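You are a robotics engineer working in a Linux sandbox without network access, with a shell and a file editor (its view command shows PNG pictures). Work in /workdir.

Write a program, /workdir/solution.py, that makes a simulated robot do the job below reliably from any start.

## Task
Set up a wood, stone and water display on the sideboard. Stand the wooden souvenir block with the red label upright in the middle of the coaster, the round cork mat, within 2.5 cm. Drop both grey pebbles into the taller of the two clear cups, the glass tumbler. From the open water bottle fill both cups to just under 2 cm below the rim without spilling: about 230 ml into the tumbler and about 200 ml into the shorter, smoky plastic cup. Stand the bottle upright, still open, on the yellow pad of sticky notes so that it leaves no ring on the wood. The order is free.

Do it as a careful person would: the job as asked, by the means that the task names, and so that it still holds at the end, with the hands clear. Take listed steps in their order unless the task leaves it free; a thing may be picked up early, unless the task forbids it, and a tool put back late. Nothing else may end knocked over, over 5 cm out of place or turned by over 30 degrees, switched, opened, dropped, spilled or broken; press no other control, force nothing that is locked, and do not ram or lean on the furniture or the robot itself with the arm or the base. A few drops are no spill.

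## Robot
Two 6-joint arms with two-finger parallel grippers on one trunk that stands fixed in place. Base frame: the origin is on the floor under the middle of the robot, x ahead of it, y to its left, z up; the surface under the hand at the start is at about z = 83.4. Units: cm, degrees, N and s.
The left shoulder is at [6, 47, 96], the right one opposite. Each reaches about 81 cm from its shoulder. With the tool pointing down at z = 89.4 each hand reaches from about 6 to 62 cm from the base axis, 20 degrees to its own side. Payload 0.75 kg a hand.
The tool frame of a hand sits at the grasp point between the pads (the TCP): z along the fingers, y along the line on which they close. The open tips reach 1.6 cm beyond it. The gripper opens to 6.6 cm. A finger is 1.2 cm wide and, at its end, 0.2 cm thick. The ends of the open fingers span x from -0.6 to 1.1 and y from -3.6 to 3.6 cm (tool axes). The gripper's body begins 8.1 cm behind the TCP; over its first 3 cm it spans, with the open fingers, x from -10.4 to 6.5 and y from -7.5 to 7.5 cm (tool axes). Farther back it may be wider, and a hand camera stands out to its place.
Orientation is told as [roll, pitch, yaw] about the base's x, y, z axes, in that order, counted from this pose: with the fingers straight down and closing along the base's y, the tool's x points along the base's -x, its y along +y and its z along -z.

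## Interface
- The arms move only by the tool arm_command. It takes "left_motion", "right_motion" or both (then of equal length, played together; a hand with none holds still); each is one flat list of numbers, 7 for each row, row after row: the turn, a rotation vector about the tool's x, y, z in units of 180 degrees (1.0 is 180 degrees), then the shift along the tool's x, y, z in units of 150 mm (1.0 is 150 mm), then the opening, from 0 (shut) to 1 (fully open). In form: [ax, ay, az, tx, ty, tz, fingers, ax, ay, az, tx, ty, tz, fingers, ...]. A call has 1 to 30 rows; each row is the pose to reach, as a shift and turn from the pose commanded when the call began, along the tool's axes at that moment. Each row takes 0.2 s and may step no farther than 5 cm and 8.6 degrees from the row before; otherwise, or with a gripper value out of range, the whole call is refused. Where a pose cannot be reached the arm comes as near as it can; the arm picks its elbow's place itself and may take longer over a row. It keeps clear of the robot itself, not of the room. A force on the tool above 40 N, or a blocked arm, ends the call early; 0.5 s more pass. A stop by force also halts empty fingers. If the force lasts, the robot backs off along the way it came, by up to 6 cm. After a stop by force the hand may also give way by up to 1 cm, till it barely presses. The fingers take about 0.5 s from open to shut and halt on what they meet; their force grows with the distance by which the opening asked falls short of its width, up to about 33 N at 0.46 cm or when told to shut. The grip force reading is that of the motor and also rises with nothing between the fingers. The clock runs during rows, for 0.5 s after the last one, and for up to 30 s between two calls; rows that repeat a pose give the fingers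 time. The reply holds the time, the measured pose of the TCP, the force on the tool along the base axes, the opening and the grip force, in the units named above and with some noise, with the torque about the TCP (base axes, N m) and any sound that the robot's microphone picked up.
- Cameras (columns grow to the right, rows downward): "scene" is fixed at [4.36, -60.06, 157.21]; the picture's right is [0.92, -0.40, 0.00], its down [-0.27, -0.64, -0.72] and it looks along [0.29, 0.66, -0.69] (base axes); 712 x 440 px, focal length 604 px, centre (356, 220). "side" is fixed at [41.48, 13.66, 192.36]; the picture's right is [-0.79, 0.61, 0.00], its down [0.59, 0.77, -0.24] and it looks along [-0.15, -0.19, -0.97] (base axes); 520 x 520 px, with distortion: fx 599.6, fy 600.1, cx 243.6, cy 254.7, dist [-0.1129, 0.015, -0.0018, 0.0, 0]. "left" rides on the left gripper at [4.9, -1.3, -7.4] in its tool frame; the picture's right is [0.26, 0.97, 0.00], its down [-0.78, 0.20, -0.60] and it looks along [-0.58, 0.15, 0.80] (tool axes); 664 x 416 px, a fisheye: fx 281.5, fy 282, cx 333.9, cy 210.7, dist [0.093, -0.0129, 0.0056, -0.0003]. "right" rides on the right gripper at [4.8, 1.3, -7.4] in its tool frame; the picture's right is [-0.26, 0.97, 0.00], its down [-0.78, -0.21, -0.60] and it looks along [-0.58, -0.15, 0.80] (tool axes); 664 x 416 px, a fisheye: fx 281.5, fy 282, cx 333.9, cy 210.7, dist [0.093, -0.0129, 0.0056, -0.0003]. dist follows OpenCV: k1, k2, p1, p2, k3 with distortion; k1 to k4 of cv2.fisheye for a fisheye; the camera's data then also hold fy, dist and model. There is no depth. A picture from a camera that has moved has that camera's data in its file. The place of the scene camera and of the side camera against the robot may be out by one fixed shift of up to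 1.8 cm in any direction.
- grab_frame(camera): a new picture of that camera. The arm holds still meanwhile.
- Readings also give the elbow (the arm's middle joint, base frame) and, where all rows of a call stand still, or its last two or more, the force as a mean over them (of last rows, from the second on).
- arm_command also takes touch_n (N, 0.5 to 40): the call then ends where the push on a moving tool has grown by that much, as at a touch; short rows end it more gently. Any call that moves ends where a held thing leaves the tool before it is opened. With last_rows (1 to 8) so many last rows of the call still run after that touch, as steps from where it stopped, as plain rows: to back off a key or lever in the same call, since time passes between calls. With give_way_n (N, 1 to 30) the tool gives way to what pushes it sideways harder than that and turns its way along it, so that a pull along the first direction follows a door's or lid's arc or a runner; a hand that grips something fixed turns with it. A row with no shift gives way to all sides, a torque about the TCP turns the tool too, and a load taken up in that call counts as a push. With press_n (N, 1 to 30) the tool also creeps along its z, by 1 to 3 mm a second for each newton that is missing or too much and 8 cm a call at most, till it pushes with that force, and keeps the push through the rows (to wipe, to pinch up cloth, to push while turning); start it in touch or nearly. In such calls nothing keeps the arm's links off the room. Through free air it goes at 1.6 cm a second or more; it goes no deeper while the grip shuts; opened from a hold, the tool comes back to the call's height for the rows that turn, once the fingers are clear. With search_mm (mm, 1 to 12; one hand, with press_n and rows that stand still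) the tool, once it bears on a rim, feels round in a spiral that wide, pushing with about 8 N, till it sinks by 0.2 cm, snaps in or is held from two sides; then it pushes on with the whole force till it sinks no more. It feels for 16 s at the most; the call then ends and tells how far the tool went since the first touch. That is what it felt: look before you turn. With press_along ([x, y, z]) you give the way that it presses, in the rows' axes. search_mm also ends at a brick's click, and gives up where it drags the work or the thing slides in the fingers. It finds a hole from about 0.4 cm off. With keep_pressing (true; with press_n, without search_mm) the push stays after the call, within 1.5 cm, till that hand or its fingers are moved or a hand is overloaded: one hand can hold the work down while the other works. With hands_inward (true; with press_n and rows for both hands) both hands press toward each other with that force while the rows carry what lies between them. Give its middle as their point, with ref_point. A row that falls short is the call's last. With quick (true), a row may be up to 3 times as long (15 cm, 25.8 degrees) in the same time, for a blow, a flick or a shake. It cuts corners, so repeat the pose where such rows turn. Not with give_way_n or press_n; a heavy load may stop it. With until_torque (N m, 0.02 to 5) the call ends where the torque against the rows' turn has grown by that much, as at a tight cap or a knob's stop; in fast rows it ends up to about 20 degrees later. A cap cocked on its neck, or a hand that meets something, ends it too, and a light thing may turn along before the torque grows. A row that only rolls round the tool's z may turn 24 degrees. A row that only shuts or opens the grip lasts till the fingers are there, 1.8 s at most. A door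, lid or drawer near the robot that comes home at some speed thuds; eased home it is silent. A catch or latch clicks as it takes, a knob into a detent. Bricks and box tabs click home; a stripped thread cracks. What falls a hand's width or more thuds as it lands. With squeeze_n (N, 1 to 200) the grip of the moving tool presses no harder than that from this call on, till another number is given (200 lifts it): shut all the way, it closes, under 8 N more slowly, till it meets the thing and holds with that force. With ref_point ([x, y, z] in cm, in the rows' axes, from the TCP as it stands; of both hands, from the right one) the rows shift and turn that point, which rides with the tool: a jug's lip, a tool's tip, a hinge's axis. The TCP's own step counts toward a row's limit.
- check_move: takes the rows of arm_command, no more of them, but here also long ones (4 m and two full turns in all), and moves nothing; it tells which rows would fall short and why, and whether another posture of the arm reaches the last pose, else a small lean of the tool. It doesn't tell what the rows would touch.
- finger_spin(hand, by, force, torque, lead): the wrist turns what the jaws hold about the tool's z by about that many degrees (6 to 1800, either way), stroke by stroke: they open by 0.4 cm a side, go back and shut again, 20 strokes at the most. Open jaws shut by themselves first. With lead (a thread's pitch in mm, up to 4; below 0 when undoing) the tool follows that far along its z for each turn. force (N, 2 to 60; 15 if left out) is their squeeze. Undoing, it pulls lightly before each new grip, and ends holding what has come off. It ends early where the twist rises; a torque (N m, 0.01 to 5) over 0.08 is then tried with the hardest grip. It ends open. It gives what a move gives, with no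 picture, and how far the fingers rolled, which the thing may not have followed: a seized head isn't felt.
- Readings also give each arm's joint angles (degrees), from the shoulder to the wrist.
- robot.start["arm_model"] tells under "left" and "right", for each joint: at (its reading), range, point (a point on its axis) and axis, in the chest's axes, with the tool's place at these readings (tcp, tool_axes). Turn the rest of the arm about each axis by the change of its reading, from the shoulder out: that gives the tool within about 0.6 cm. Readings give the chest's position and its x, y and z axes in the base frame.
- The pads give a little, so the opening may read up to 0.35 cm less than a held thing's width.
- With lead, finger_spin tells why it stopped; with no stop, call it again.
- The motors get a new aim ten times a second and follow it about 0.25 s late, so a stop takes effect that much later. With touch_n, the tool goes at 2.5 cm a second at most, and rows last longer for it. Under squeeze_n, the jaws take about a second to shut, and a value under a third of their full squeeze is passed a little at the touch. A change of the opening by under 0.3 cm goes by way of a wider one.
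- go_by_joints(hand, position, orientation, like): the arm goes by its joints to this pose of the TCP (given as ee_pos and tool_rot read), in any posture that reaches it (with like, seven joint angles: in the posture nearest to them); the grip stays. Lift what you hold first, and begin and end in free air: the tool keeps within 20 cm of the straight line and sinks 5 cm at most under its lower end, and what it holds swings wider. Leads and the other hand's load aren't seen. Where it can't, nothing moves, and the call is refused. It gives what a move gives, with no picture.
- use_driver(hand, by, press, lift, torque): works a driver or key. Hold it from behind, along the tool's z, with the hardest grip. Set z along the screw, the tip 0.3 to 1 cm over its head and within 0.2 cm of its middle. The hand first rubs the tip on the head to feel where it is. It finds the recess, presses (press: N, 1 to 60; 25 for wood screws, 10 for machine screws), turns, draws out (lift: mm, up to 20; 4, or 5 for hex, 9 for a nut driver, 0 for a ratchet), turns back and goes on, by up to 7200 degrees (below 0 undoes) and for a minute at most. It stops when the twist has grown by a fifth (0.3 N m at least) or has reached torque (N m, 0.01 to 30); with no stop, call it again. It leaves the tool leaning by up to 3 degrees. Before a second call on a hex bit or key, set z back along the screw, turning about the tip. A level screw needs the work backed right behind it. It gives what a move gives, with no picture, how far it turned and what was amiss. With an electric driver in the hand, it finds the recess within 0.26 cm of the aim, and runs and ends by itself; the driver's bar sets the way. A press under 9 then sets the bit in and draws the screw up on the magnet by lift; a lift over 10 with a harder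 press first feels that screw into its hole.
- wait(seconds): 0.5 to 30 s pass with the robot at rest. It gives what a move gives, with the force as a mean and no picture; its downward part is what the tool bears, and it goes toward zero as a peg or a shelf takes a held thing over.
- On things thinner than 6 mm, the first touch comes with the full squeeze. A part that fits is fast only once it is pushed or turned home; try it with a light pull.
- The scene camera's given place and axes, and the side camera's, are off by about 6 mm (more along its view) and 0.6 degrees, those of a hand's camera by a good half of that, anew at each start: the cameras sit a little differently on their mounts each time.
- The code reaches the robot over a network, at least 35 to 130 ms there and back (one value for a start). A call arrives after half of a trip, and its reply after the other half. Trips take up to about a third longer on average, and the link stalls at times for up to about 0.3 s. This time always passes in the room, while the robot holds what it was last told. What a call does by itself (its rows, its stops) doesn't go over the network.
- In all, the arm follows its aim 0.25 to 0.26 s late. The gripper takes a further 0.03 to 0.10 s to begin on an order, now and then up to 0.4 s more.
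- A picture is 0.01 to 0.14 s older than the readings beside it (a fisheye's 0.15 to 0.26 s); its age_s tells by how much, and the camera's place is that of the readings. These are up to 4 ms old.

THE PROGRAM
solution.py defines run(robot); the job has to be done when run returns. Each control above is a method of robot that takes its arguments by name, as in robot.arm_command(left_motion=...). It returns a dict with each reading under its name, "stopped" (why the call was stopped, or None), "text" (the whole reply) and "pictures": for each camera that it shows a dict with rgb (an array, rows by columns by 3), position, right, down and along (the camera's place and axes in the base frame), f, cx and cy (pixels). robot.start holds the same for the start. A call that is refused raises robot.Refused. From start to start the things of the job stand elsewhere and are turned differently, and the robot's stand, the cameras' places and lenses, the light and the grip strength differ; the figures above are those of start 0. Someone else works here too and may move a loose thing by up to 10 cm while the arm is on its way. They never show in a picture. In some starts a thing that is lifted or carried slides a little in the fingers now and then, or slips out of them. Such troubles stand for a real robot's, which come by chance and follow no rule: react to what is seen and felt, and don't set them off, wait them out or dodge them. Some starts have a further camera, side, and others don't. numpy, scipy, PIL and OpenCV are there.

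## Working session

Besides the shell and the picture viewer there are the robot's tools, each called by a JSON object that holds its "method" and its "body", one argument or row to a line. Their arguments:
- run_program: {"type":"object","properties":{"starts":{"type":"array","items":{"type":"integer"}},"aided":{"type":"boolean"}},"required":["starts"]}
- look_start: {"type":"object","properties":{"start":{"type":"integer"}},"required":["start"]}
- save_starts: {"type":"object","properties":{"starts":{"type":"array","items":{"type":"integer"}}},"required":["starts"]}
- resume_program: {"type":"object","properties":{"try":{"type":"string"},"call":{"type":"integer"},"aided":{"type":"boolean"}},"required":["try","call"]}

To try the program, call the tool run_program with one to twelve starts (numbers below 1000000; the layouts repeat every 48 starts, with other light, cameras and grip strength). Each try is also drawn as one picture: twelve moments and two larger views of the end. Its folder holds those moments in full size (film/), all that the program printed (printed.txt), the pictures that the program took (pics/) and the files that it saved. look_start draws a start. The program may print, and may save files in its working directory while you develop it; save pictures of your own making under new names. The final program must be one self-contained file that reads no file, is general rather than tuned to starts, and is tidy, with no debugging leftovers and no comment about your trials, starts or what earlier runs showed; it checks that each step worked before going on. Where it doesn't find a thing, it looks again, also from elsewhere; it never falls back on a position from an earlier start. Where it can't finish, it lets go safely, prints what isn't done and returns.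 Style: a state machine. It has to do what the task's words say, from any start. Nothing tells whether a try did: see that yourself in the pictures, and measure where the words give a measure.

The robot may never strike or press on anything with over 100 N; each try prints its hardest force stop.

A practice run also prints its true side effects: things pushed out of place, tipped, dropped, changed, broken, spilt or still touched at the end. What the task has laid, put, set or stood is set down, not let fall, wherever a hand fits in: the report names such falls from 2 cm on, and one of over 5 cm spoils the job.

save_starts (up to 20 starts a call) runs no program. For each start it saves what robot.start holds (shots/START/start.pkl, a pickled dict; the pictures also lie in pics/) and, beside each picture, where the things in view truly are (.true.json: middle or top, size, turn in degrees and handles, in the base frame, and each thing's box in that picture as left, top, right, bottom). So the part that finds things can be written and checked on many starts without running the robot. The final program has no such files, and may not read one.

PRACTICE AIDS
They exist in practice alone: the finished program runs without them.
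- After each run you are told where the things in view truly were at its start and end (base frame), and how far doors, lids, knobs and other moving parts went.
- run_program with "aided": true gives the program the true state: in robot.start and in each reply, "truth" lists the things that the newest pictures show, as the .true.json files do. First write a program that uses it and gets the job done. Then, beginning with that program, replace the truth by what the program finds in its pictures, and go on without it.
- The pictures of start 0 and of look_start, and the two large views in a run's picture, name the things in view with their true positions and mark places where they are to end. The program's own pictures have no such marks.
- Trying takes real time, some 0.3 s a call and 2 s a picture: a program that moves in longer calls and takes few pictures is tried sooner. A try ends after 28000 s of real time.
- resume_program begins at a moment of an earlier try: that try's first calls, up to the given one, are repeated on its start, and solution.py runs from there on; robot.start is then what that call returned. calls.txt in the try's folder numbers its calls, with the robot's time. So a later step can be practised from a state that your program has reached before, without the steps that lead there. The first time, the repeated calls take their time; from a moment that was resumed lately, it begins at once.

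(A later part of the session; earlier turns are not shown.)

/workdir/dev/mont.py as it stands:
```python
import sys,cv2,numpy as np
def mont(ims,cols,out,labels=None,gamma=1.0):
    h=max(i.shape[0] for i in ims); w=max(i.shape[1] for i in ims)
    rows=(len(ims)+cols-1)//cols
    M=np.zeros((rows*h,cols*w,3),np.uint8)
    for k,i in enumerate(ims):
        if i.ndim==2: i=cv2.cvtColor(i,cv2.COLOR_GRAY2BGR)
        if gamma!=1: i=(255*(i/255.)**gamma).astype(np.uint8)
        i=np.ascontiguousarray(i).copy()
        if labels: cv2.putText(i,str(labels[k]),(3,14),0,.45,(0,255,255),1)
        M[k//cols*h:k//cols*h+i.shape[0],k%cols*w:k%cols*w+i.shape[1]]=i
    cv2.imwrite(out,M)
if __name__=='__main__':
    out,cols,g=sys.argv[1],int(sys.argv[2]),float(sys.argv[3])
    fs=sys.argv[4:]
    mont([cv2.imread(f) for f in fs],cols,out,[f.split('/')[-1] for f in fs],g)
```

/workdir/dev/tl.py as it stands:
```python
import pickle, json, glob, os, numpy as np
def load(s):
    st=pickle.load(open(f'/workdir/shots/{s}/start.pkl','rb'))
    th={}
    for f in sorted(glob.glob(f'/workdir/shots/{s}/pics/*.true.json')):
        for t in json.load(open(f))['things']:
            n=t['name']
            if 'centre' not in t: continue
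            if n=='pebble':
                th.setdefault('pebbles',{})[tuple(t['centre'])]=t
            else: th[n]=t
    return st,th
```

```bash
cd /workdir && cat src/50_plan.py src/60_hand.py
```

```text
# ---------------------------------------------------------------- obstacles and routes

class Trouble(Exception):
    """A step did not work as it should."""


def prism(x=0.0, y=0.0, half_x=0.0, half_y=0.0, radius=0.0, top=0.0, bottom=-99.0):
    """An upright solid over a rectangle that is widened by a radius."""
    return [x, y, half_x, half_y, radius, bottom, top]


SOLIDS = {
    "coaster": [prism(radius=5.0, top=COASTER_HEIGHT)],
    "pad": [prism(half_x=3.8, half_y=3.8, top=PAD_HEIGHT)],
    "lid": [prism(radius=1.6, top=1.3)],
    "pebble": [prism(radius=1.3, top=PEBBLE_HEIGHT)],
    "block": [prism(half_x=2.5, half_y=5.0, top=4.0), prism(y=0.9, half_y=2.0, radius=0.5, top=8.6),
              prism(y=HEADSTOCK_Y, half_y=2.3, radius=0.6, top=12.5)],
    "tumbler": [prism(radius=4.0, top=TUMBLER_RIM[0])],
    "cup": [prism(radius=3.8, top=CUP_RIM[0])],
    "bottle": [prism(radius=3.2, top=15.0), prism(radius=2.6, top=17.5), prism(radius=1.8, top=BOTTLE_HEIGHT)],
    "trophy": [prism(radius=3.0, top=3.5), prism(radius=2.0, top=19.4)],
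    # The chest, its knobs, the lens and the body of the camera on it, and the room of the ship beside it.
    "chest": [prism(half_x=6.9, half_y=11.2, top=12.6), prism(x=-7.4, half_y=3.0, radius=1.1, top=10.0),
              prism(x=-4.0, y=-5.4, half_x=3.9, half_y=3.6, top=20.0),
              prism(x=0.5, y=-4.4, half_x=3.5, half_y=6.5, top=22.7),
              prism(y=26.0, half_x=7.0, half_y=12.0, top=41.0), prism(y=48.0, half_x=12.6, half_y=24.0, top=41.0)],
    # The wall behind the sideboard's back edge, and the picture that hangs on it.
    "wall": [prism(x=51.0, half_x=50.0, half_y=200.0, top=200.0),
             prism(x=47.0, half_x=50.0, half_y=200.0, bottom=32.0, top=200.0)],
    "lamp": [prism(x=4.0, half_x=7.0, radius=1.5, top=200.0)],
}

# Balls (x, y, z, radius in tool axes) that fill a held thing, in its own frame.
BOTTLE_BALLS = np.array([(0, 0, 3.2, 3.2), (0, 0, 6.5, 3.3), (0, 0, 10, 3.3), (0, 0, 13.2, 3.2), (0, 0, 16.2, 2.3),
                         (0, 0, 18.3, 1.6), (0, 0, 20.1, 1.6)] + [(*p[:2], 1.0, 1.0) for p in dots(2.3, 0, 8)])
BLOCK_BALLS = np.array([(x, y, z, 1.1) for x in (-1.6, 1.6) for y in (-4.1, 0, 4.1) for z in (1.1, 3.0)]
                       + [(0, HEADSTOCK_Y + y, 10.5, 2.0) for y in (-1.3, 1.3)] + [(0, 0.9, 6.3, 2.4)])
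NO_BALLS = np.zeros((0, 4))


def gripper_balls(side, opening):
    """Balls in tool axes that fill a hand: the two fingertips first."""
    fingers = [(x, way * (opening / 2 + y), z, r) for x, y, z, r in
               ((0.45, 0.2, 1.0, 0.7), (0.3, 0.6, -0.8, 1.1), (0, 1.2, -3.0, 1.7), (0, 1.5, -5.6, 2.4)) for way in (-1, 1)]
    rail = [(x, y, -9.1, 1.7) for x in (-1.3, 1.3) for y in (-6.0, -3.0, 0, 3.0, 6.0)]
    lens = 1.3 if side == "right" else -1.3
    rest = [(-8.7, 0, -11.5, 3.0), (-4.5, 0, -11.5, 2.5), (4.7, lens, -8.8, 2.2),
            (0, 0, -13.0, 3.6), (0, 0, -16.5, 3.6), (0, 0, -WRIST_TO_TCP, 4.0)]
    return np.array(fingers + rail + rest)


class Body:
    """An arm with its hand and load as balls. Fingertips and load may come down to the sideboard."""

    def __init__(self, side, opening, load=NO_BALLS):
        hand = gripper_balls(side, opening)
        self.side, self.balls = side, np.vstack([hand, load])
        self.shares = np.linspace(0.15, 1, 7)[:, None]
        self.radii = np.r_[self.balls[:, 3], np.linspace(3.8, 5.5, 7), [5.0] * 3]
        self.leeway = np.zeros(len(self.radii))
        self.leeway[:4], self.leeway[len(hand):len(self.balls)] = 3.0, 1.0

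    def centres(self, joints):
        tcp, axes, elbow = forward(self.side, joints)
        hand = tcp[..., None, :] + self.balls[:, :3] @ np.swapaxes(axes, -1, -2)
        wrist, elbow = (tcp - WRIST_TO_TCP * axes[..., 2])[..., None, :], elbow[..., None, :]
        upper = elbow + (SHOULDERS[self.side] - elbow) * np.array([[0.25], [0.5], [0.75]])
        return np.concatenate([hand, wrist + (elbow - wrist) * self.shares, upper], -2)


class Obstacles:
    """The known things as solids, and balls that stand for the other arm."""

    def __init__(self, places, balls=NO_BALLS):
        self.solids, self.balls = [], balls
        for name, (x, y, yaw) in places.items():
            cos, sin = np.cos(yaw), np.sin(yaw)
            for dx, dy, *size in SOLIDS[kind_of(name)]:
                self.solids.append((x + cos * dx - sin * dy, y + sin * dx + cos * dy, cos, sin, *size))

    def distance(self, points):
        x, y, z = np.moveaxis(np.asarray(points - TABLE * UP, np.float32), -1, 0).copy()
        nearest = np.full(x.shape, 99.0, np.float32)
        for cx, cy, cos, sin, half_x, half_y, radius, bottom, top in np.array(self.solids, np.float32):
            u = np.abs((x - cx) * cos + (y - cy) * sin) - half_x
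            v = np.abs((y - cy) * cos - (x - cx) * sin) - half_y
            flat = np.hypot(np.maximum(u, 0), np.maximum(v, 0)) + np.minimum(np.maximum(u, v), 0) - radius
            upright = np.maximum(z - top, bottom - z)
            nearest = np.minimum(nearest, np.hypot(np.maximum(flat, 0), np.maximum(upright, 0))
                                 + np.minimum(np.maximum(flat, upright), 0))
        for bx, by, bz, radius in np.array(self.balls - [0, 0, TABLE, 0], np.float32):
            nearest = np.minimum(nearest, np.sqrt((x - bx) ** 2 + (y - by) ** 2 + (z - bz) ** 2) - radius)
        return nearest

    def gap(self, body, joints):
        """How far an arm stays from everything."""
        centres = body.centres(joints)
        return (np.minimum(self.distance(centres), centres[..., 2] - TABLE + body.leeway) - body.radii).min(-1)


def kind_of(name):
    return name.split()[0]


def strain(gap, spare, wanted=3.0):
    """What a pose costs by being near to things or to the arm's limits; over 100 where it will not do."""
    return (np.maximum(wanted - gap, 0) ** 2 + 30 * np.maximum(0.8 - gap, 0) + 100 * (gap < 0.1)
            + np.maximum(14 - spare, 0) ** 2 / 40 + 1000 * (spare < 2))


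def jumps(joints):
    """Whether a joint would have to swing round between poses that follow each other."""
    return (np.abs(np.diff(joints, axis=-2)) > 1.3).any((-1, -2))


def rate(body, obstacles, places, axes, bend):
    """Joint angles and cost of candidates, each a row of tool poses."""
    joints, spare = inverse(body.side, places, np.broadcast_to(axes, places.shape + (3,)), bend)
    costs = np.full(len(joints), 2000.0)
    fine = (spare.min(1) >= 2) & ~jumps(joints)
    if fine.any():
        each = strain(obstacles.gap(body, joints[fine]), spare[fine])
        costs[fine] = 0.7 * each.max(1) + 0.3 * each.mean(1)
    return joints, costs


def plan_route(body, obstacles, start, goal, solve, jitter, wanted, low=0.0):
    """Joint angles along a short and clear way between two states, which solve turns into joints and spare degrees.

    The way has two corners, which are drawn at random and improved. With low, height costs too.
    """
    def ways(corners, steps):
        ends = np.broadcast_to(start, corners[:, 0].shape), corners[:, 0], corners[:, 1], np.broadcast_to(goal, corners[:, 0].shape)
        share = (np.arange(steps) / steps)[:, None]
        legs = [a[:, None] + (b - a)[:, None] * share for a, b in zip(ends[:-1], ends[1:])]
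        return solve(np.concatenate(legs + [ends[-1][:, None]], 1))

    def judge(corners, steps):
        joints, spare = ways(corners, steps)
        tcp, gap = forward(body.side, joints)[0], obstacles.gap(body, joints)
        length = np.linalg.norm(np.diff(tcp, axis=1), axis=2) + 8 * np.linalg.norm(np.diff(joints, axis=1), axis=2)
        floor = np.minimum(gap[:, 0], gap[:, -1]).clip(max=0.8) - 0.25
        fine = (gap.min(1) >= floor) & (spare.min(1) >= min(0, spare[0, 0]) - 1) & ~jumps(joints)
        toll = 0.3 * np.minimum(strain(gap, spare, wanted), 200) + low * np.maximum(tcp[..., 2] - tcp[:, :1, 2], 0)
        return (length * (1 + (toll[:, 1:] + toll[:, :-1]) / 2)).sum(1) + 1000 * ~fine, fine, joints, gap

    chance = np.random.default_rng(0)
    best = np.array([start + (goal - start) * share for share in (1 / 3, 2 / 3)])
    _, fine, joints, gap = judge(best[None], 30)
    if fine[0] and gap.min() >= wanted:
        return joints[0]
    for rounds in ((1.0, 0.6, 0.3, 0.15), (2.0, 1.5, 1.0, 0.5, 0.25, 0.12)):
        for scale in rounds:
            draws = chance.normal(size=(120, 2, len(start))) * 0.7 + chance.normal(size=(120, 1, len(start))) * 0.7
            corners = best + draws * jitter * scale * (np.arange(120) > 0)[:, None, None]
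            best = corners[np.argmin(judge(corners, 12)[0])]
        _, fine, joints, _ = judge(best[None], 30)
        if fine[0]:
            return joints[0]
    raise Trouble(f"no clear way for the {body.side} arm")
# ---------------------------------------------------------------- a hand

def reading_axes(angles):
    return Rotation.from_euler("xyz", angles, degrees=True).as_matrix() @ TOOL_DOWN


def lengths_along(places, axes, step, swing):
    """The running length of a row of poses, in steps of so many cm or degrees."""
    turns = np.degrees(np.linalg.norm(turn_of(axes[1:] @ np.swapaxes(axes[:-1], 1, 2)), axis=1))
    return np.r_[0, np.cumsum(np.maximum(np.linalg.norm(np.diff(places, axis=0), axis=1) / step, turns / swing) + 1e-6)]


class Hand:
    """One arm, moved by its true joint angles: the readings plus the offsets that the survey finds."""

    def __init__(self, robot, side):
        self.robot, self.side = robot, side
        self.offsets = np.zeros(6)
        self.note(robot.start)
        self.aim = self.readings.copy()
        self.target = self.readings.copy()
        self.opening = FULL_OPENING
        self.load, self.grip = None, None
        camera, axes = Camera(robot.start["pictures"][side]), reading_axes(robot.start[side + "_tool_rot"])
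        self.told_mount = camera.posed(axes.T @ (camera.place - robot.start[side + "_ee_pos"]), axes.T @ camera.axes)
        self.mount = calibrate_mount(self.told_mount, [robot.start["pictures"][side]["rgb"]])

    def note(self, reply):
        self.readings = np.radians(np.delete(reply[self.side + "_joint angles"], 2))
        self.width = float(reply[self.side + "_grip_width"])
        self.force = np.array(reply[self.side + "_wrist_force"], float)

    @property
    def joints(self):
        return self.readings + self.offsets

    @property
    def bend(self):
        return 1 if self.joints[4] > 0 else -1

    @property
    def pose(self):
        return forward(self.side, self.joints)[:2]

    @property
    def goal(self):
        return forward(self.side, self.target)[:2]

    def body(self, opening=None):
        balls = {"bottle": BOTTLE_BALLS, "block": BLOCK_BALLS}.get(self.load, NO_BALLS)
        if len(balls):
            balls = np.c_[self.grip[0] + balls[:, :3] @ self.grip[1].T, balls[:, 3]]
        return Body(self.side, self.opening if opening is None else opening, balls)

    def balls(self, joints=None):
        body = self.body()
        centres = body.centres(self.joints if joints is None else joints)
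        return np.c_[centres.reshape(-1, 3), np.resize(body.radii, centres.shape[:-1]).ravel()]

    def take(self, name, origin, axes):
        """Remember how a thing that stands at a pose sits in the fingers."""
        tcp, tool = self.pose
        self.load, self.grip = name, (tool.T @ (origin - tcp), tool.T @ axes)

    def tool_for(self, origin, axes):
        """The tool poses that bring the held thing to these poses."""
        tool = axes @ self.grip[1].T
        return origin - tool @ self.grip[0], tool

    def held_pose(self):
        tcp, tool = self.pose
        return tcp + tool @ self.grip[0], tool @ self.grip[1]

    def command(self, aims, grip=None, **options):
        """One call through these joint aims. Tells why it was stopped, if it was."""
        grip = (0.0 if self.load else self.opening / FULL_OPENING) if grip is None else grip
        place, axes, _ = forward(self.side, self.aim)
        places, turns, _ = forward(self.side, aims)
        rows = np.c_[turn_of(axes.T @ turns) / np.pi, (places - place) @ axes / 15, np.full(len(aims), grip)]
        reply = self.robot.arm_command(**{self.side + "_motion": rows.ravel().tolist()}, **options)
        self.note(reply)
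        stop = reply["stopped"] or ("a pose was out of reach" if "out of reach" in reply["text"] else None)
        if stop:
            self.aim, self.target = self.readings.copy(), self.joints
        else:
            self.aim = aims[-1]
        return stop

    def follow(self, path, step=4.5, swing=8.0, keep_trim=True, **options):
        """Move smoothly along true joint angles by so many cm and degrees a row. Tells whether a touch ended it."""
        trim = self.aim - self.target + self.offsets
        path = np.vstack([self.target, path])
        fading = np.ones(len(path)) if keep_trim else np.linspace(1, 0, len(path))
        aims = path - self.offsets + trim * fading[:, None]
        length = lengths_along(*forward(self.side, aims)[:2], step, swing)
        calls = int(np.ceil(1.4 * length[-1] / 28))
        rows = int(np.ceil(1.4 * length[-1] / calls))
        time = np.arange(1, rows + 1) / rows
        eased = time - 0.35 * np.sin(2 * np.pi * time) / (2 * np.pi)
        for call in range(calls):
            marks = (call + eased) / calls * length[-1]
            stop = self.command(np.array([np.interp(marks, length, joint) for joint in aims.T]).T, **options)
            if stop and "touch_n" in options and "touch" in stop:
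                return True
            if stop:
                raise Trouble(f"the {self.side} arm stopped: {stop}")
        self.target = path[-1]
        return False

    def solve(self, place, axes):
        joints, spare = inverse(self.side, place, axes, self.bend)
        if spare.min() < -3:
            raise Trouble(f"the {self.side} arm cannot reach there")
        return joints

    def line(self, place, axes=None, **options):
        """Move the tool straight to a pose."""
        start, start_axes = self.goal
        share = np.linspace(0, 1, 21)[1:, None]
        turns = turn(share * turn_of((start_axes if axes is None else axes) @ start_axes.T))
        return self.follow(self.solve(start + share * (place - start), turns @ start_axes), **options)

    def shift(self, by, **options):
        return self.line(self.goal[0] + by, **options)

    def settle(self, within=0.2, tries=4):
        """Work off what the soft joints trail behind their target."""
        for _ in range(tries):
            (place, axes), (goal, goal_axes) = self.pose, self.goal
            if np.linalg.norm(place - goal) < within and np.linalg.norm(turn_of(axes @ goal_axes.T)) < within / 14:
                break
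            aim = self.aim + 0.8 * np.clip(self.target - self.joints, -0.03, 0.03)
            stop = self.command(np.array([aim, aim]))
            if stop:
                raise Trouble(f"the {self.side} arm stopped: {stop}")

    def travel(self, joints, obstacles):
        """Take the empty hand to a posture by a clear way."""
        def solve(q):
            return q, np.degrees(np.minimum(q - JOINT_RANGES[:, 0], JOINT_RANGES[:, 1] - q).min(-1))

        def solve_bent(q):
            return q, np.minimum(solve(q)[1], np.degrees(q[..., 4] * self.bend - 0.15))

        same_bend = joints[4] * self.bend > 0
        path = plan_route(self.body(), obstacles, self.target, joints, solve_bent if same_bend else solve,
                          np.radians([14, 14, 14, 16, 20, 20]), 5.0)
        straight = np.flatnonzero(np.abs(path[:, 4]) < 0.2)
        if not same_bend:
            first, last = max(straight[0] - 1, 0), min(straight[-1] + 1, len(path) - 1)
            self.follow(path[:first + 1], keep_trim=False)
            self.bend_over(path[last])
            path = path[last:]
        self.follow(path, keep_trim=False)

    def bend_over(self, joints):
        """Pass the straight wrist, which rows cannot."""
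        aim = joints - self.offsets
        place, axes, _ = forward(self.side, aim)
        reply = self.robot.go_by_joints(
            hand=self.side, position=place.tolist(), like=np.insert(np.degrees(aim), 2, 0.0).tolist(),
            orientation=Rotation.from_matrix(axes @ TOOL_DOWN).as_euler("xyz", degrees=True).tolist())
        self.note(reply)
        if reply["stopped"] or np.abs(self.readings - aim).max() > 0.15:
            self.aim, self.target = self.readings.copy(), self.joints
            raise Trouble(f"the {self.side} arm did not take its posture")
        self.aim, self.target = aim, joints

    def carry(self, place, axes, obstacles, **options):
        """Take the held thing to a tool pose by a clear and low way, tilting it no further than at either end."""
        def state_of(tcp, tool):
            thing = tool @ self.grip[1]
            lean = np.cross(UP, thing[:, 2])
            tilt = unit(lean) * np.arctan2(np.linalg.norm(lean), thing[2, 2])
            return np.r_[tcp, tilt[:2], np.radians(heading_of((turn(-tilt) @ thing)[:, 0]))]

        def solve(states):
            tilts = turn((states[..., 3:] * [1, 1, 0]).reshape(-1, 3)).reshape(states.shape[:-1] + (3, 3))
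            return inverse(self.side, states[..., :3], tilts @ about(2, states[..., 5]) @ self.grip[1].T, self.bend)

        start, goal = state_of(*self.goal), state_of(place, axes)
        goal[5] = start[5] + (goal[5] - start[5] + np.pi) % (2 * np.pi) - np.pi
        self.follow(plan_route(self.body(), obstacles, start, goal, solve, np.array([5, 5, 5, 0, 0, 0.25]), 3.5, 0.04),
                    **options)

    def set_fingers(self, opening, **options):
        self.opening = opening
        stop = self.command(np.array([self.aim] * 2), opening / FULL_OPENING, **options)
        if stop:
            raise Trouble(f"the {self.side} arm stopped: {stop}")

    def look(self, still=True):
        """A picture, by default after the arm has come to rest."""
        if still:
            self.command(self.aim[None])
        return self.view_of(self.robot.grab_frame(camera=self.side)["pictures"][self.side])

    def view_of(self, picture):
        camera = Camera(picture)
        tool = camera.axes @ self.told_mount.axes.T
        readings = inverse(self.side, camera.place - tool @ self.told_mount.place, tool, self.bend)[0]
        mask = finger_mask(self.mount, self.width, 4)
        view = View(self.side, readings, self.mount, np.ascontiguousarray(picture["rgb"]), mask)
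        view.locate(self.offsets)
        return view
```

```bash
cd /workdir && cat src/70_choose.py; cat dev/lib.py
```

```text
# ---------------------------------------------------------------- choosing poses

GRASP_HEIGHT, CONE_HEIGHT = 11.3, 16.8
STAND_OFF = 8.0
POUR_TILTS = np.array([45.0, 60.0, 70.0, 80.0, 90.0, 102.0])
RIMS = {"tumbler": TUMBLER_RIM, "cup": CUP_RIM}


class Choice:
    """The cheapest of some candidates, each a row of tool poses, with the values that describe it."""

    def __init__(self, body, obstacles, places, axes, liking, values, bends=(1, -1), near=None):
        rated = [rate(body, obstacles, places, axes, bend) for bend in bends]
        self.costs = np.array([costs for _, costs in rated]) + liking
        if near is not None:
            self.costs += np.array([0.25 * np.linalg.norm(joints[:, 0] - near, axis=1) for joints, _ in rated])
        which, index = np.unravel_index(np.argmin(self.costs), self.costs.shape)
        self.cost, self.values = float(self.costs[which, index]), values[index]
        self.joints, self.places = rated[which][0][index], places[index]
        self.axes = np.broadcast_to(axes, places.shape + (3,))[index]

    def or_trouble(self, what):
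        if self.cost > 100:
            raise Trouble(f"no room to {what}")
        return self


def backed_off(places, axes, *backs):
    """Rows of places that lie so far back along the tool."""
    return places[..., None, :] - np.array(backs)[:, None] * axes[..., None, :, 2]


def viewpoint(hand, name, places, balls, dips, ranges, marks=(), avoid=()):
    """A pose from which a hand's camera has a free sight of a thing, and of some marks near it."""
    centre = on_table(places[name]) + SHAPES[kind_of(name)].middle
    values = grid(np.arange(-150, 151, 7.5), dips, ranges)
    axes = tool_axes(values[:, 0], values[:, 1])
    tcp = centre - axes @ hand.mount.place - values[:, 2:] * (axes @ hand.mount.rays(hand.mount.centre - [0, 95]))
    eyes = tcp + axes @ hand.mount.place
    radius = FOOTPRINTS[kind_of(name)]
    marks = np.vstack([centre + dots(radius, 0, 6), on_table(places[name], 1.5) + dots(radius, 0, 6), np.reshape(marks, (-1, 3))])
    share = np.linspace(0.12, 0.95, 16)[:, None, None, None]
    others = Obstacles({other: pose for other, pose in places.items() if other != name}, balls)
    hidden = np.clip(0.5 - others.distance(marks + (eyes[:, None] - marks) * share).min(0), 0, 1).mean(1)
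    liking = 14 * hidden + 0.12 * (values[:, 2] - ranges[0]) + 0.06 * np.abs(values[:, 1] - dips[0])
    for eye in avoid:
        liking += 6 * np.exp(-(np.linalg.norm(eyes - eye, axis=1) / 12) ** 2)
    return Choice(Body(hand.side, FULL_OPENING), Obstacles(places, balls + [0, 0, 0, 3.0]), tcp[:, None], axes[:, None],
                  liking, values, near=hand.joints)


def block_grasps(pose):
    """Tool poses across the block's base or its headstock, with the width that the fingers meet and a cost."""
    grasps = [((0, y, 2.5), dip, 0, 5.0, 0.3 * y + 0.02 * abs(dip - 55)) for y in (1.0, 2.5) for dip in (35, 45, 55, 65)]
    grasps += [((0, HEADSTOCK_Y, 10.8), dip, roll, 1.2, 3.0) for dip in range(30, 151, 15) for roll in (0, 180)]
    spots, dips, rolls, widths, liking = (np.array(column, float) for column in zip(*grasps))
    spin = about(2, pose[2])
    return on_table(pose) + spots @ spin.T, spin @ tool_axes(-90.0, dips, rolls), widths, liking


def block_set_down(hand, grip, spot, yaw, obstacles, bends):
    """How to turn the block so that the hand can stand it on a spot and leave."""
    yaws = yaw + np.radians(np.arange(-90, 91, 15.0))
    spins = about(2, yaws)
    axes = spins @ grip[1].T
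    tcp = spot + spins @ [0, 0.4, 0] - axes @ grip[0]
    body = Body(hand.side, FULL_OPENING, np.c_[grip[0] + BLOCK_BALLS[:, :3] @ grip[1].T, BLOCK_BALLS[:, 3]])
    places = np.concatenate([tcp[:, None] + 1.5 * UP, backed_off(tcp + UP, axes, STAND_OFF)], 1)
    return Choice(body, obstacles, places, axes[:, None], 1.2 * np.abs(yaws - yaw), yaws, bends)


def block_pick(hand, pose, spot, obstacles):
    """The grasp that suits both the block's place and the spot where it is to stand."""
    places, axes, widths, liking = block_grasps(pose)
    choices = []
    for bend in (1, -1):
        later = [block_set_down(hand, (tool.T @ (on_table(pose) - tcp), tool.T @ about(2, pose[2])), spot, pose[2],
                                obstacles, (bend,)).cost for tcp, tool in zip(places, axes)]
        rows = np.concatenate([backed_off(places, axes, STAND_OFF, STAND_OFF / 2, 0), places[:, None] + 2.5 * UP], 1)
        choices.append(Choice(Body(hand.side, FULL_OPENING), obstacles, rows, axes[:, None], liking + later,
                              np.c_[np.arange(len(widths)), widths], (bend,), hand.joints))
    return min(choices, key=lambda choice: choice.cost)


def pebble_pick(hand, pose, obstacles):
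    values = grid(np.arange(-180, 180, 7.5), [90.0, 80.0, 70.0, 60.0, 50.0, 42.0], [0.0, 180.0])
    axes = tool_axes(*values.T)
    tcp = on_table(pose, 0.6) - axes @ [0.45, 0, 1.0] + 0.2 * UP
    liking = 0.05 * (90 - values[:, 1]) + (values[:, 2] > 0)
    return Choice(Body(hand.side, PEBBLE_OPENING), obstacles, backed_off(tcp, axes, STAND_OFF, STAND_OFF / 2, 0),
                  axes[:, None], liking, values, near=hand.joints)


def pebble_drop(hand, pose, obstacles):
    values = grid(np.arange(-180, 180, 15.0), [90.0, 80.0, 70.0])
    axes = tool_axes(*values.T)
    tcp = on_table(pose, TUMBLER_RIM[0] - 0.8) - axes @ [0.45, 0, 0]
    return Choice(Body(hand.side, 3.0), obstacles, backed_off(tcp, axes, STAND_OFF, STAND_OFF / 2, 0), axes[:, None],
                  0.05 * (90 - values[:, 1]), values, (hand.bend,), hand.joints)


def bottle_grip(dip):
    """How the bottle is meant to sit in the fingers."""
    axes = tool_axes(0.0, dip).T
    return axes @ (-GRASP_HEIGHT * UP), axes


def bottle_stand(side, grip, spot, obstacles, bend):
    """Tool poses beside a bottle that stands on a spot: standing off, round its cone, and round its body."""
    yaws = np.radians(np.arange(-60, 121, 5.0))
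    axes = about(2, yaws) @ grip[1].T
    tcp = spot - axes @ grip[0]
    cone = tcp + (CONE_HEIGHT - GRASP_HEIGHT) * UP
    back = cone - STAND_OFF * unit(axes[:, :, 2] * [1, 1, 0])
    return Choice(Body(side, FULL_OPENING), obstacles, np.stack([back, cone, tcp], 1), axes[:, None], 0.0, yaws, (bend,))


def pouring_poses(grip, name, pose, values, tilts):
    """Tool poses that hold the bottle's lip over a cup. Values: the way of the pour, the hand's turn, extra height."""
    way, swivel, extra = (values[..., k, None] for k in range(3))
    tilt, way = np.radians(tilts), np.radians(way)
    toward = np.stack([np.cos(way), np.sin(way), 0 * way], -1)
    tipping = np.cross(UP, toward) * tilt[:, None]
    bottle = turn(tipping.reshape(-1, 3)).reshape(tipping.shape + (3,)) @ about(2, way + np.radians(swivel))
    height = extra + np.maximum(RIMS[name][0] + 3.2 + 3.8 * np.maximum(np.cos(tilt), 0),
                                BOTTLE_HEIGHT * np.cos(tilt) + 3.2 * np.sin(tilt) + 2.2)
    mouth = on_table(pose) + height[..., None] * UP - toward * (1.1 + MOUTH_RADIUS * np.cos(tilt))[:, None]
    axes = bottle @ grip[1].T
    return mouth - BOTTLE_HEIGHT * bottle[..., 2] - axes @ grip[0], axes


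def pour_choice(side, grip, name, pose, obstacles, bend):
    """From where to pour into a cup. The bottle is tipped mostly by rolling the hand, which the pads hold best."""
    values = grid(np.arange(-180, 180, 7.5), [-115, -102, -90, -78, -65, -52, 52, 65, 78, 90, 102], [0.0, 1.2, 2.5, 4.0])
    places, axes = pouring_poses(grip, name, pose, values, POUR_TILTS)
    body = Body(side, 6.0, np.c_[grip[0] + BOTTLE_BALLS[:, :3] @ grip[1].T, BOTTLE_BALLS[:, 3]])
    liking = 0.5 * values[:, 2] + ((np.abs(values[:, 1]) - 90) / 22) ** 2
    return Choice(body, obstacles, places, axes, liking, values, (bend,))


PEBBLE_OPENING = 4.6
FOOTPRINTS = {"coaster": 5.0, "block": 3.0, "trophy": 3.0, "bottle": 3.2, "tumbler": 3.9, "cup": 3.6, "pad": 3.8,
              "lid": 1.6, "pebble": 1.1}
import sys,glob,pickle,json,os,time
sys.path.insert(0,'/workdir/dev')
exec(''.join(open(f).read() for f in sorted(glob.glob('/workdir/src/*.py'))))
from mont import mont
from tl import load
np.set_printoptions(precision=2,suppress=True,linewidth=170)
def reading_axes(a): return Rotation.from_euler('xyz',a,degrees=True).as_matrix()@TOOL_DOWN
def given_mount(st,h):
    C=Camera(st['pictures'][h]); Rt=reading_axes(st[h+'_tool_rot'])
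    return C.posed(Rt.T@(C.place-st[h+'_ee_pos']),Rt.T@C.axes)
def load_survey(d):
    rec=pickle.load(open(d+'/rec.pkl','rb')); st=rec[0]
    for h in('left','right'):
        j=json.load(open(f'{d}/pics/000_{h}.json')); j['rgb']=cv2.imread(f'{d}/pics/000_{h}.png')[:,:,::-1]; st['pictures'][h]=j
    return st,rec
def truth_of(s):
    _,th=load(s%48); return th
def draw(im,uv,col=(0,0,255),k=1):
    for u,v in np.reshape(uv,(-1,2)):
        if 0<=(u+.5)*k<im.shape[1]-1 and 0<=(v+.5)*k<im.shape[0]-1: im[int((v+.5)*k),int((u+.5)*k)]=col
def survey_views(d,skip=('rshut','r7','r8','l3','l4')):
    st,rec=load_survey(d); V=[]
    for h in('right','left'):
        m=given_mount(st,h); Ps=[(r['pictures'][h],r['extra']['tag']) for r in rec[1:] if h in r['pictures'] and r['extra']['tag'] not in skip]
        c=calibrate_mount(m,[p['rgb'] for p,_ in Ps[:2]]); mask=finger_mask(c,6.6,4)
        for p,tag in Ps+[(st['pictures'][h],h[0]+'s')]:
            C=Camera(p); Rt=C.axes@m.axes.T; tcp=C.place-Rt@m.place
            v=View(h,inverse(h,tcp,Rt,1)[0],c,np.ascontiguousarray(p['rgb']),mask); v.tag=tag; V.append(v)
    return V
def ortho(V,P,stat=np.nanmedian):
    import warnings; warnings.simplefilter('ignore'); S=[]
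    for v in V:
        uv=v.camera.pixels(P); im=sample(v.rgb[:,:,::-1].astype(np.float32),uv); im[~v.shows(uv)|(np.linalg.norm(P-v.camera.place,axis=-1)>60)]=np.nan; S.append(im)
    return np.nan_to_num(stat(S,0)).astype(np.uint8)
def cached_views(s):
    V=[]
    for side,j,md,rgb,mask,p,a,tag in pickle.load(open(f'/workdir/v/views{s}.pkl','rb')):
        m=Camera.__new__(Camera); m.__dict__.update(md); v=View(side,j,m,rgb,mask); v.camera=v.camera.posed(p,a); v.tag=tag
        v.tool=a@m.axes.T; v.tcp=p-v.tool@m.place; V.append(v)
    return V
LAY=pickle.load(open('/workdir/v/layouts.pkl','rb'))
def ticks(im,k,r0,c0,step=1):
    im=np.ascontiguousarray(im)
    for i in np.arange(r0%(k*step),im.shape[0],k*step):
        for j in np.arange(c0%(k*step),im.shape[1],k*step):
            cv2.circle(im,(int(j),int(i)),1+(i==r0 or j==c0),(0,255,0),-1) if (i==r0 or j==c0 or ((i-r0)%(5*k)==0 and (j-c0)%(5*k)==0)) else im.__setitem__((int(i),int(j)),(0,255,0))
    return im
def true_places(s):
    l=LAY[s%48]; P={n:np.r_[l[n],0] for n in('coaster','tumbler','cup','bottle','pad','lid','chest') if np.isfinite(l[n]).all()}
    P['block']=np.r_[l['block']+[0,.9],0]; P['pad'][2]=np.radians(l['padyaw']); P['trophy']=np.r_[l['chest']+[-.7,-15.7],0]; P['wall']=np.array([l['chest'][0]+8.3,0,0])
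    for i,p in enumerate(l['pebbles']): P[f'pebble {i+1}']=np.r_[p[0],0]
    return P
def wo(P,*n): return {k:v for k,v in P.items() if k not in n}
```

View /workdir/start0/pics/000_scene.png

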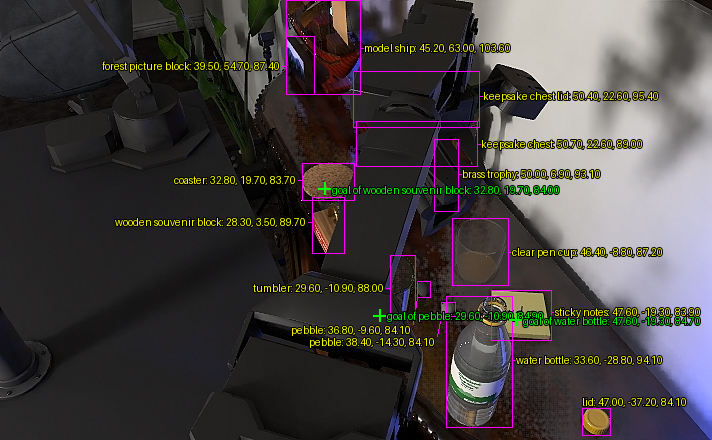

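```bash
cd /workdir && cat dev/t14.py; echo ------; cat dev/t17.py; echo ------; cat dev/t18.py; echo -----; cat dev/base.py; echo ----; cat dev/e3.py; cat dev/e4.py; ls runs/006_start2 runs/006_start2/pics; cat runs/006_start2/calls.txt | head -80
```

```text
exec(open('/workdir/dev/lib.py').read())
def tru(l,n):
    if n=='pebble': return [p[0] for p in l['pebbles']]
    if n=='block': return [l[n]+[0,.9]]
    if n=='trophy': return [l['chest']+[-.7,-15.7]]
    return [l[n]]
places=grid(np.arange(22,74,.6),np.arange(-58,45,.6))
for s in map(int,sys.argv[1].split(',')):
    V=cached_views(s); l=LAY[s%48]
    for n in sys.argv[2:] or SHAPES:
        t0=time.time(); F=search(SHAPES[n],V,places); out=''
        for sc,p in F[:5]:
            d=min((p[:2]-t for t in tru(l,n)),key=np.linalg.norm)
            out+=' %.2f'%sc+('*(%.1f,%.1f,%.0f)'%(*d,np.degrees(p[2])) if np.linalg.norm(d)<1.5 else '[%.0f,%.0f]'%tuple(p[:2]-l['chest']))
        print(s,'%-8s'%n,'%.1fs'%(time.time()-t0),out)
------
exec(open('/workdir/dev/t16.py').read().split('for s in')[0])
for s in range(48):
    P=true_places(s); o='%2d'%s; m=[]
    for h in(Lh,Rh):
        c=block_pick(h,P['block'],on_table(P['coaster'],.6),Obstacles(wo(P,'block','coaster'))); o+=' %s %.1f #%d'%(h.side,c.cost,c.values[0]); m.append(c.cost)
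    P['block']=P['coaster']; pm=0
    for n in('pebble 1','pebble 2'): c=pebble_pick(Rh,P[n],Obstacles(wo(P,n))); o+=' p %.1f/%d,%d,%d'%(c.cost,*c.values); del P[n]; pm=max(pm,c.cost)
    if m[0]>6 or pm>6: print(o)
------
exec(open('/workdir/dev/lib.py').read())
G=grid(span(3.1,.1),span(3.1,.1),np.arange(.25,21.3,.1)); r=np.interp(G[:,2],[0,13.3,19.3,21.3],[3.08,3.08,1.1,1.1]); G=G[np.hypot(G[:,0],G[:,1])<r]
print('total',len(G)/1000,'to19',(G[:,2]<19).sum()/1000)
print([(a,int((G[:,2]*np.cos(np.radians(a))-G[:,0]*np.sin(np.radians(a))<21.3*np.cos(np.radians(a))-1.1*np.sin(np.radians(a))).sum()/1000)) for a in list(range(40,70,5))+list(range(70,104,2))])
rec=pickle.load(open('runs/006_start2/rec.pkl','rb')); ims=[];lab=[]; c=on_table(LAY[2]['tumbler'],7)
def rect(C,rgb,b,w=6,h=9,k=20):
    z=unit(b-C.place); x=unit(np.cross(z,UP)); y=np.cross(z,x)
    P=b+np.arange(-w,w,1/k)[None,:,None]*x+np.arange(-h,h,1/k)[:,None,None]*y
    return cv2.remap(rgb[:,:,::-1].copy(),C.pixels(P).astype(np.float32),None,cv2.INTER_CUBIC)
for r in rec:
    e=r.get('extra') or {}
    if e.get('cam')=='left' and e['tag'] in('empty','p62','p66','p70','p74','p78','p82','endleft'):
        p=r['pictures']['left']; ims.append(rect(Camera(p),p['rgb'],c)); lab.append(e['tag']+' %.0f'%r['t'])
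mont(ims,8,'v/a.png',lab,.8)
-----
import numpy as np, cv2, pickle, time
from scipy.spatial.transform import Rotation as Rot
R0=np.diag([-1.,1,-1])
def rpy2R(a): return Rot.from_euler('xyz',a,degrees=True).as_matrix()@R0
def R2rpy(R): return Rot.from_matrix(R@R0).as_euler('xyz',degrees=True)
def rv(v): return Rot.from_rotvec(v).as_matrix()
def lg(R): return Rot.from_matrix(R).as_rotvec()
def toolR(head,down,roll=0):
    "tool z at heading head, pitched down by down, rolled about z"
    return rv([0,0,np.radians(head)])@rv([0,np.radians(down-90),0])@R0@rv([0,0,np.radians(roll)])
class Arm:
    def __init__(s,robot,name,log):
        s.r=robot; s.n=name; s.log=log; s.last=robot.start
        s.p,s.R=s.meas(); s.g=1.0
    def meas(s): return np.array(s.last[s.n+'_ee_pos']),rpy2R(s.last[s.n+'_tool_rot'])
    def rows(s,poses,**kw):
        for i in range(0,len(poses),30):
            part=poses[i:i+30]; flat=[]
            for p,R,g in part:
                flat+=list(lg(s.R.T@R)/np.pi)+list(s.R.T@(p-s.p)/15)+[g]
            s.last=s.r.arm_command(**{s.n+'_motion':[float(x) for x in flat]},**kw)
            s.log(s.last,dict(hand=s.n,cmd=part[-1],kw=kw))
            if notes(s.last): print(notes(s.last))
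            if s.last['stopped'] or 'out of reach' in s.last['text']:
                print('STOP',s.last['stopped']); s.p,s.R=s.meas(); return False
            s.p,s.R,s.g=part[-1]
        return True
    def path(s,p=None,R=None,g=None,v=3.,w=6.,start=None):
        p0,Ra=start if start else (s.p,s.R)
        p=p0 if p is None else np.array(p,float); R=Ra if R is None else R; g=s.g if g is None else g
        d=lg(Ra.T@R); n=int(np.ceil(max(np.linalg.norm(p-p0)/v,np.degrees(np.linalg.norm(d))/w,1)))
        return [(p0+(p-p0)*k/n,Ra@rv(d*k/n),g) for k in range(1,n+1)]
    def move(s,p=None,R=None,g=None,v=3.,w=6.,**kw): return s.rows(s.path(p,R,g,v,w),**kw)
    def show(s,tag=''):
        p,R=s.meas(); L=s.last; n=s.n
        print(tag,'t',L['t'],'p',p,'err',np.round(p-s.p,2),'rot err',np.round(np.degrees(lg(R@s.R.T)),1),'F',L[n+'_wrist_force'],'T',L[n+'_ft_torque'],'w',L[n+'_grip_width'],L[n+'_finger_force'],'q',L[n+'_joint angles'])
class Rec:
    def __init__(s,robot): s.r=robot; s.items=[]
    def __call__(s,rep,extra=None):
        d={k:v for k,v in rep.items() if k!='pictures'}; d['extra']=extra; d['pictures']={}
        s.items.append(d); return d
    def pic(s,cam,tag=''):
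        rep=s.r.grab_frame(camera=cam); d=s(rep,dict(tag=tag,cam=cam)); d['pictures']={cam:dict(rep['pictures'][cam])}
        return rep
    def save(s): pickle.dump(s.items,open('rec.pkl','wb'))
def things(rep):
    out={}
    for t in rep['truth']:
        if 'centre' in t: out.setdefault(t['name'],[]).append(t)
    return out
LIM=np.radians([[-175,175],[-104,70],[2,178],[-175,175],[-105,126],[-175,175]])
def Rz(a): c,s=np.cos(a),np.sin(a); return np.array([[c,-s,0],[s,c,0],[0,0,1]])
def Ry(a): c,s=np.cos(a),np.sin(a); return np.array([[c,0,s],[0,1,0],[-s,0,c]])
def shoulder(h): return np.array([6.,47 if h=='left' else -47,96])
def SG(h): return np.array([-1,1,1,-1,1,-1]) if h=='left' else np.ones(6)
def fk(h,q):
    q=q*SG(h); A=Rz(q[0])@Ry(q[1]); e=shoulder(h)+A@[5.95,0,30]; A=A@Ry(q[2]); w=e+A[:,2]*30
    R=A@Rz(q[3])@Ry(q[4])@Rz(q[5]); return w+R[:,2]*19.97,R,e,w
def ik(h,p,R,flip):
    w=p-R[:,2]*19.97-shoulder(h); q1=np.arctan2(w[1],w[0]); d=np.linalg.norm(w); a=np.hypot(5.95,30); o=np.arctan2(5.95,30)
    c=(d*d-a*a-900)/(60*a)
    if abs(c)>1: return None
    b=np.arccos(c); q2=np.arctan2(np.hypot(w[0],w[1]),w[2])-np.arctan2(30*np.sin(b),a+30*c)-o; q3=b+o
    M=(Rz(q1)@Ry(q2+q3)).T@R
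    q5=flip*np.arccos(np.clip(M[2,2],-1,1)); q4=np.arctan2(flip*M[1,2],flip*M[0,2]); q6=np.arctan2(flip*M[2,1],-flip*M[2,0])
    return np.array([q1,q2,q3,q4,q5,q6])*SG(h)
def go(a,p,R,flip):
    q=np.degrees(ik(a.n,np.array(p,float),R,flip))
    a.last=a.r.go_by_joints(hand=a.n,position=[float(x) for x in p],orientation=[float(x) for x in R2rpy(R)],like=[float(x) for x in np.insert(q,2,0)])
    a.log(a.last,dict(hand=a.n,cmd=(np.array(p,float),R,a.g),kw='joints')); a.p=np.array(p,float); a.R=R
def notes(rep): return [l for l in rep['text'].split('\n') if not l.startswith(('left_','right_','chest','t:','right joints','left joints'))]
def settle(a,p,R,n=2):
    for _ in range(n):
        pm,Rm=a.meas(); a.move(a.p+(p-pm),R@Rm.T@a.R)
----
def run(robot):
    rec=Rec(robot)
    try:
        r=Arm(robot,'right',rec); l=Arm(robot,'left',rec)
        bot=np.array([41,-31.5,83.4]); head=24.
        u=np.array([np.cos(np.radians(head)),np.sin(np.radians(head)),0]); v=np.array([-u[1],u[0],0])
        R=toolR(head,10)
        r.move([30,-40,118]); go(r,bot-u*7+[0,0,17],R,-1); r.show('pre')
        p=bot+v*.2+[0,0,16.5]; r.move(p,v=1.5); settle(r,p,R); r.show('cone'); rec.pic('right','cone')
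        p=bot+v*.2+[0,0,11]; r.move(r.p-[0,0,5.5],v=.7); settle(r,p,R); r.show('down'); rep=rec.pic('right','down'); print(things(rep)['water bottle'])
        r.move(g=0.); r.show('shut'); rep=rec.pic('right','shut'); print(things(rep)['water bottle'])
        pg,Rg=r.meas(); mouth=Rg.T@(bot+[0,0,21.3]-pg)
        r.move(r.p+[0,0,6],v=1); r.show('lift'); rep=rec.pic('right','lift'); print(things(rep)['water bottle'])
        l.move([26,25,112],toolR(-60,75)); l.move([23,3,102],toolR(-70,60)); l.show('left'); rec.pic('left','empty')
        tum=np.array([30.2,-15.6,83.4]); h2=36.
        u=np.array([np.cos(np.radians(h2)),np.sin(np.radians(h2)),0]); v=np.array([-u[1],u[0],0])
        def pose(al,back=1.0):
            a=np.radians(al); R=rv(-u*a)@Rz(np.radians(h2-head))@Rg
            lipz=max(12.2,21.3*np.cos(a)+2*np.sin(a)+3)
            m=tum-v*(back+max(0,50-al)*.15)+[0,0,lipz]+1.2*(np.array([0,0,np.sin(a)])-v*np.cos(a))
            return m-R@mouth,R
        for al in (0,20,40,50):
            p,R=pose(al); print(np.degrees(ik('right',p,R,-1))); r.move(p,R,v=1.5,w=4); r.show(al)
        settle(r,p,R)
        for al in range(52,84,2):
            pm,Rm=r.meas(); p1,R1=pose(al)
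            r.move(r.p+(p1-p)+.6*(p-pm),R1@R.T@rv(.6*lg(R@Rm.T))@r.R); p,R=p1,R1
            rep=robot.wait(seconds=1.0); r.last=rep; rec(rep,dict(tag='wait')); r.show(al); print(notes(rep))
            rep=rec.pic('left',f'p{al}'); T=things(rep); print(T.get('water bottle'),T.get('tumbler'))
            if al%6==0: rec.pic('right',f'r{al}'); rec.pic('scene',f's{al}')
        for al in (60,40):
            p,R=pose(al); r.move(p+[0,0,1.5],R,v=1.5,w=4); r.show(al)
        for c in('left','right','scene','side'): rec.pic(c,'end'+c)
    finally: rec.save()
def run(robot):
    rec=Rec(robot); t0=time.time()
    try:
        rec(robot.start,dict(tag='start'))
        r=Arm(robot,'right',rec); l=Arm(robot,'left',rec)
        l.move([24,40,119],toolR(0,85))
        for i,(x,y,z,h,d) in enumerate([(28,-46,116,0,85),(28,-30,116,0,85),(28,-14,116,0,85),(26,0,116,0,85),(38,-12,115,0,100),(40,-26,115,0,100),(40,-42,115,0,100),(24,-38,108,20,70),(22,-22,106,20,70)]):
            r.move([x,y,z],toolR(h,d),v=4); rec.pic('right',f'r{i}')
        r.move([26,-30,116],toolR(0,85),g=0,v=4); rec.pic('right','rshut'); r.move([24,-46,118],g=1,v=4)
        for i,(x,y,z,h,d) in enumerate([(26,30,116,0,85),(26,14,116,0,85),(28,-2,116,0,85),(24,-6,110,-35,70),(20,8,106,-10,65)]):
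            l.move([x,y,z],toolR(h,d),v=4); rec.pic('left',f'l{i}')
        l.move([24,40,119],toolR(0,85),v=4)
        rec.pic('scene','scene'); rec.pic('side','side')
        print(time.time()-t0)
    finally: rec.save()
runs/006_start2:
calls.txt
film
film.png
pics
printed.txt
rec.pkl
solution.py

runs/006_start2/pics:
000_left.json
000_left.png
000_right.json
000_right.png
000_scene.json
000_scene.png
000_side.json
000_side.png
007_right.json
007_right.png
012_right.json
012_right.png
014_right.json
014_right.png
016_right.json
016_right.png
020_left.json
020_left.png
031_left.json
031_left.png
034_left.json
034_left.png
035_right.json
035_right.png
036_scene.json
036_scene.png
039_left.json
039_left.png
042_left.json
042_left.png
046_left.json
046_left.png
047_right.json
047_right.png
048_scene.json
048_scene.png
051_left.json
051_left.png
054_left.json
054_left.png
058_left.json
058_left.png
059_right.json
059_right.png
060_scene.json
060_scene.png
063_left.json
063_left.png
066_left.json
066_left.png
070_left.json
070_left.png
071_right.json
071_right.png
072_scene.json
072_scene.png
075_left.json
075_left.png
078_left.json
078_left.png
082_left.json
082_left.png
083_right.json
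083_right.png
084_scene.json
084_scene.png
087_left.json
087_left.png
090_left.json
090_left.png
094_left.json
094_left.png
095_right.json
095_right.png
096_scene.json
096_scene.png
097_side.json
097_side.png
1 1.1 s arm_command
2 4.8 s go_by_joints
3 6.3 s arm_command
4 7.0 s arm_command
5 7.8 s arm_command
6 7.8 s grab_frame
7 10.0 s arm_command
8 10.7 s arm_command
9 11.4 s arm_command
10 11.5 s grab_frame
11 12.9 s arm_command
12 12.9 s grab_frame
13 14.7 s arm_command
14 14.7 s grab_frame
15 17.5 s arm_command
16 19.8 s arm_command
17 19.9 s grab_frame
18 21.8 s arm_command
19 23.4 s arm_command
20 24.9 s arm_command
21 26.0 s arm_command
22 26.8 s arm_command
23 27.6 s arm_command
24 28.3 s arm_command
25 29.9 s wait
26 29.9 s grab_frame
27 30.6 s arm_command
28 32.2 s wait
29 32.2 s grab_frame
30 32.3 s grab_frame
31 32.3 s grab_frame
32 33.1 s arm_command
33 34.6 s wait
34 34.6 s grab_frame
35 35.4 s arm_command
36 36.9 s wait
37 37.0 s grab_frame
38 37.7 s arm_command
39 39.2 s wait
40 39.3 s grab_frame
41 39.3 s grab_frame
42 39.4 s grab_frame
43 40.1 s arm_command
44 41.7 s wait
45 41.7 s grab_frame
46 42.5 s arm_command
47 44.1 s wait
48 44.1 s grab_frame
49 44.9 s arm_command
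50 46.4 s wait
51 46.4 s grab_frame
52 46.5 s grab_frame
53 46.5 s grab_frame
54 47.3 s arm_command
55 48.8 s wait
56 48.9 s grab_frame
57 49.6 s arm_command
58 51.1 s wait
59 51.2 s grab_frame
60 51.9 s arm_command
61 53.5 s wait
62 53.5 s grab_frame
63 53.5 s grab_frame
64 53.6 s grab_frame
65 54.4 s arm_command
66 55.9 s wait
67 55.9 s grab_frame
68 56.7 s arm_command
69 58.2 s wait
70 58.2 s grab_frame
71 59.0 s arm_command
72 60.5 s wait
73 60.6 s grab_frame
74 60.6 s grab_frame
75 60.7 s grab_frame
76 61.4 s arm_command
77 62.9 s wait
78 63.0 s grab_frame
79 63.7 s arm_command
80 65.2 s wait
```

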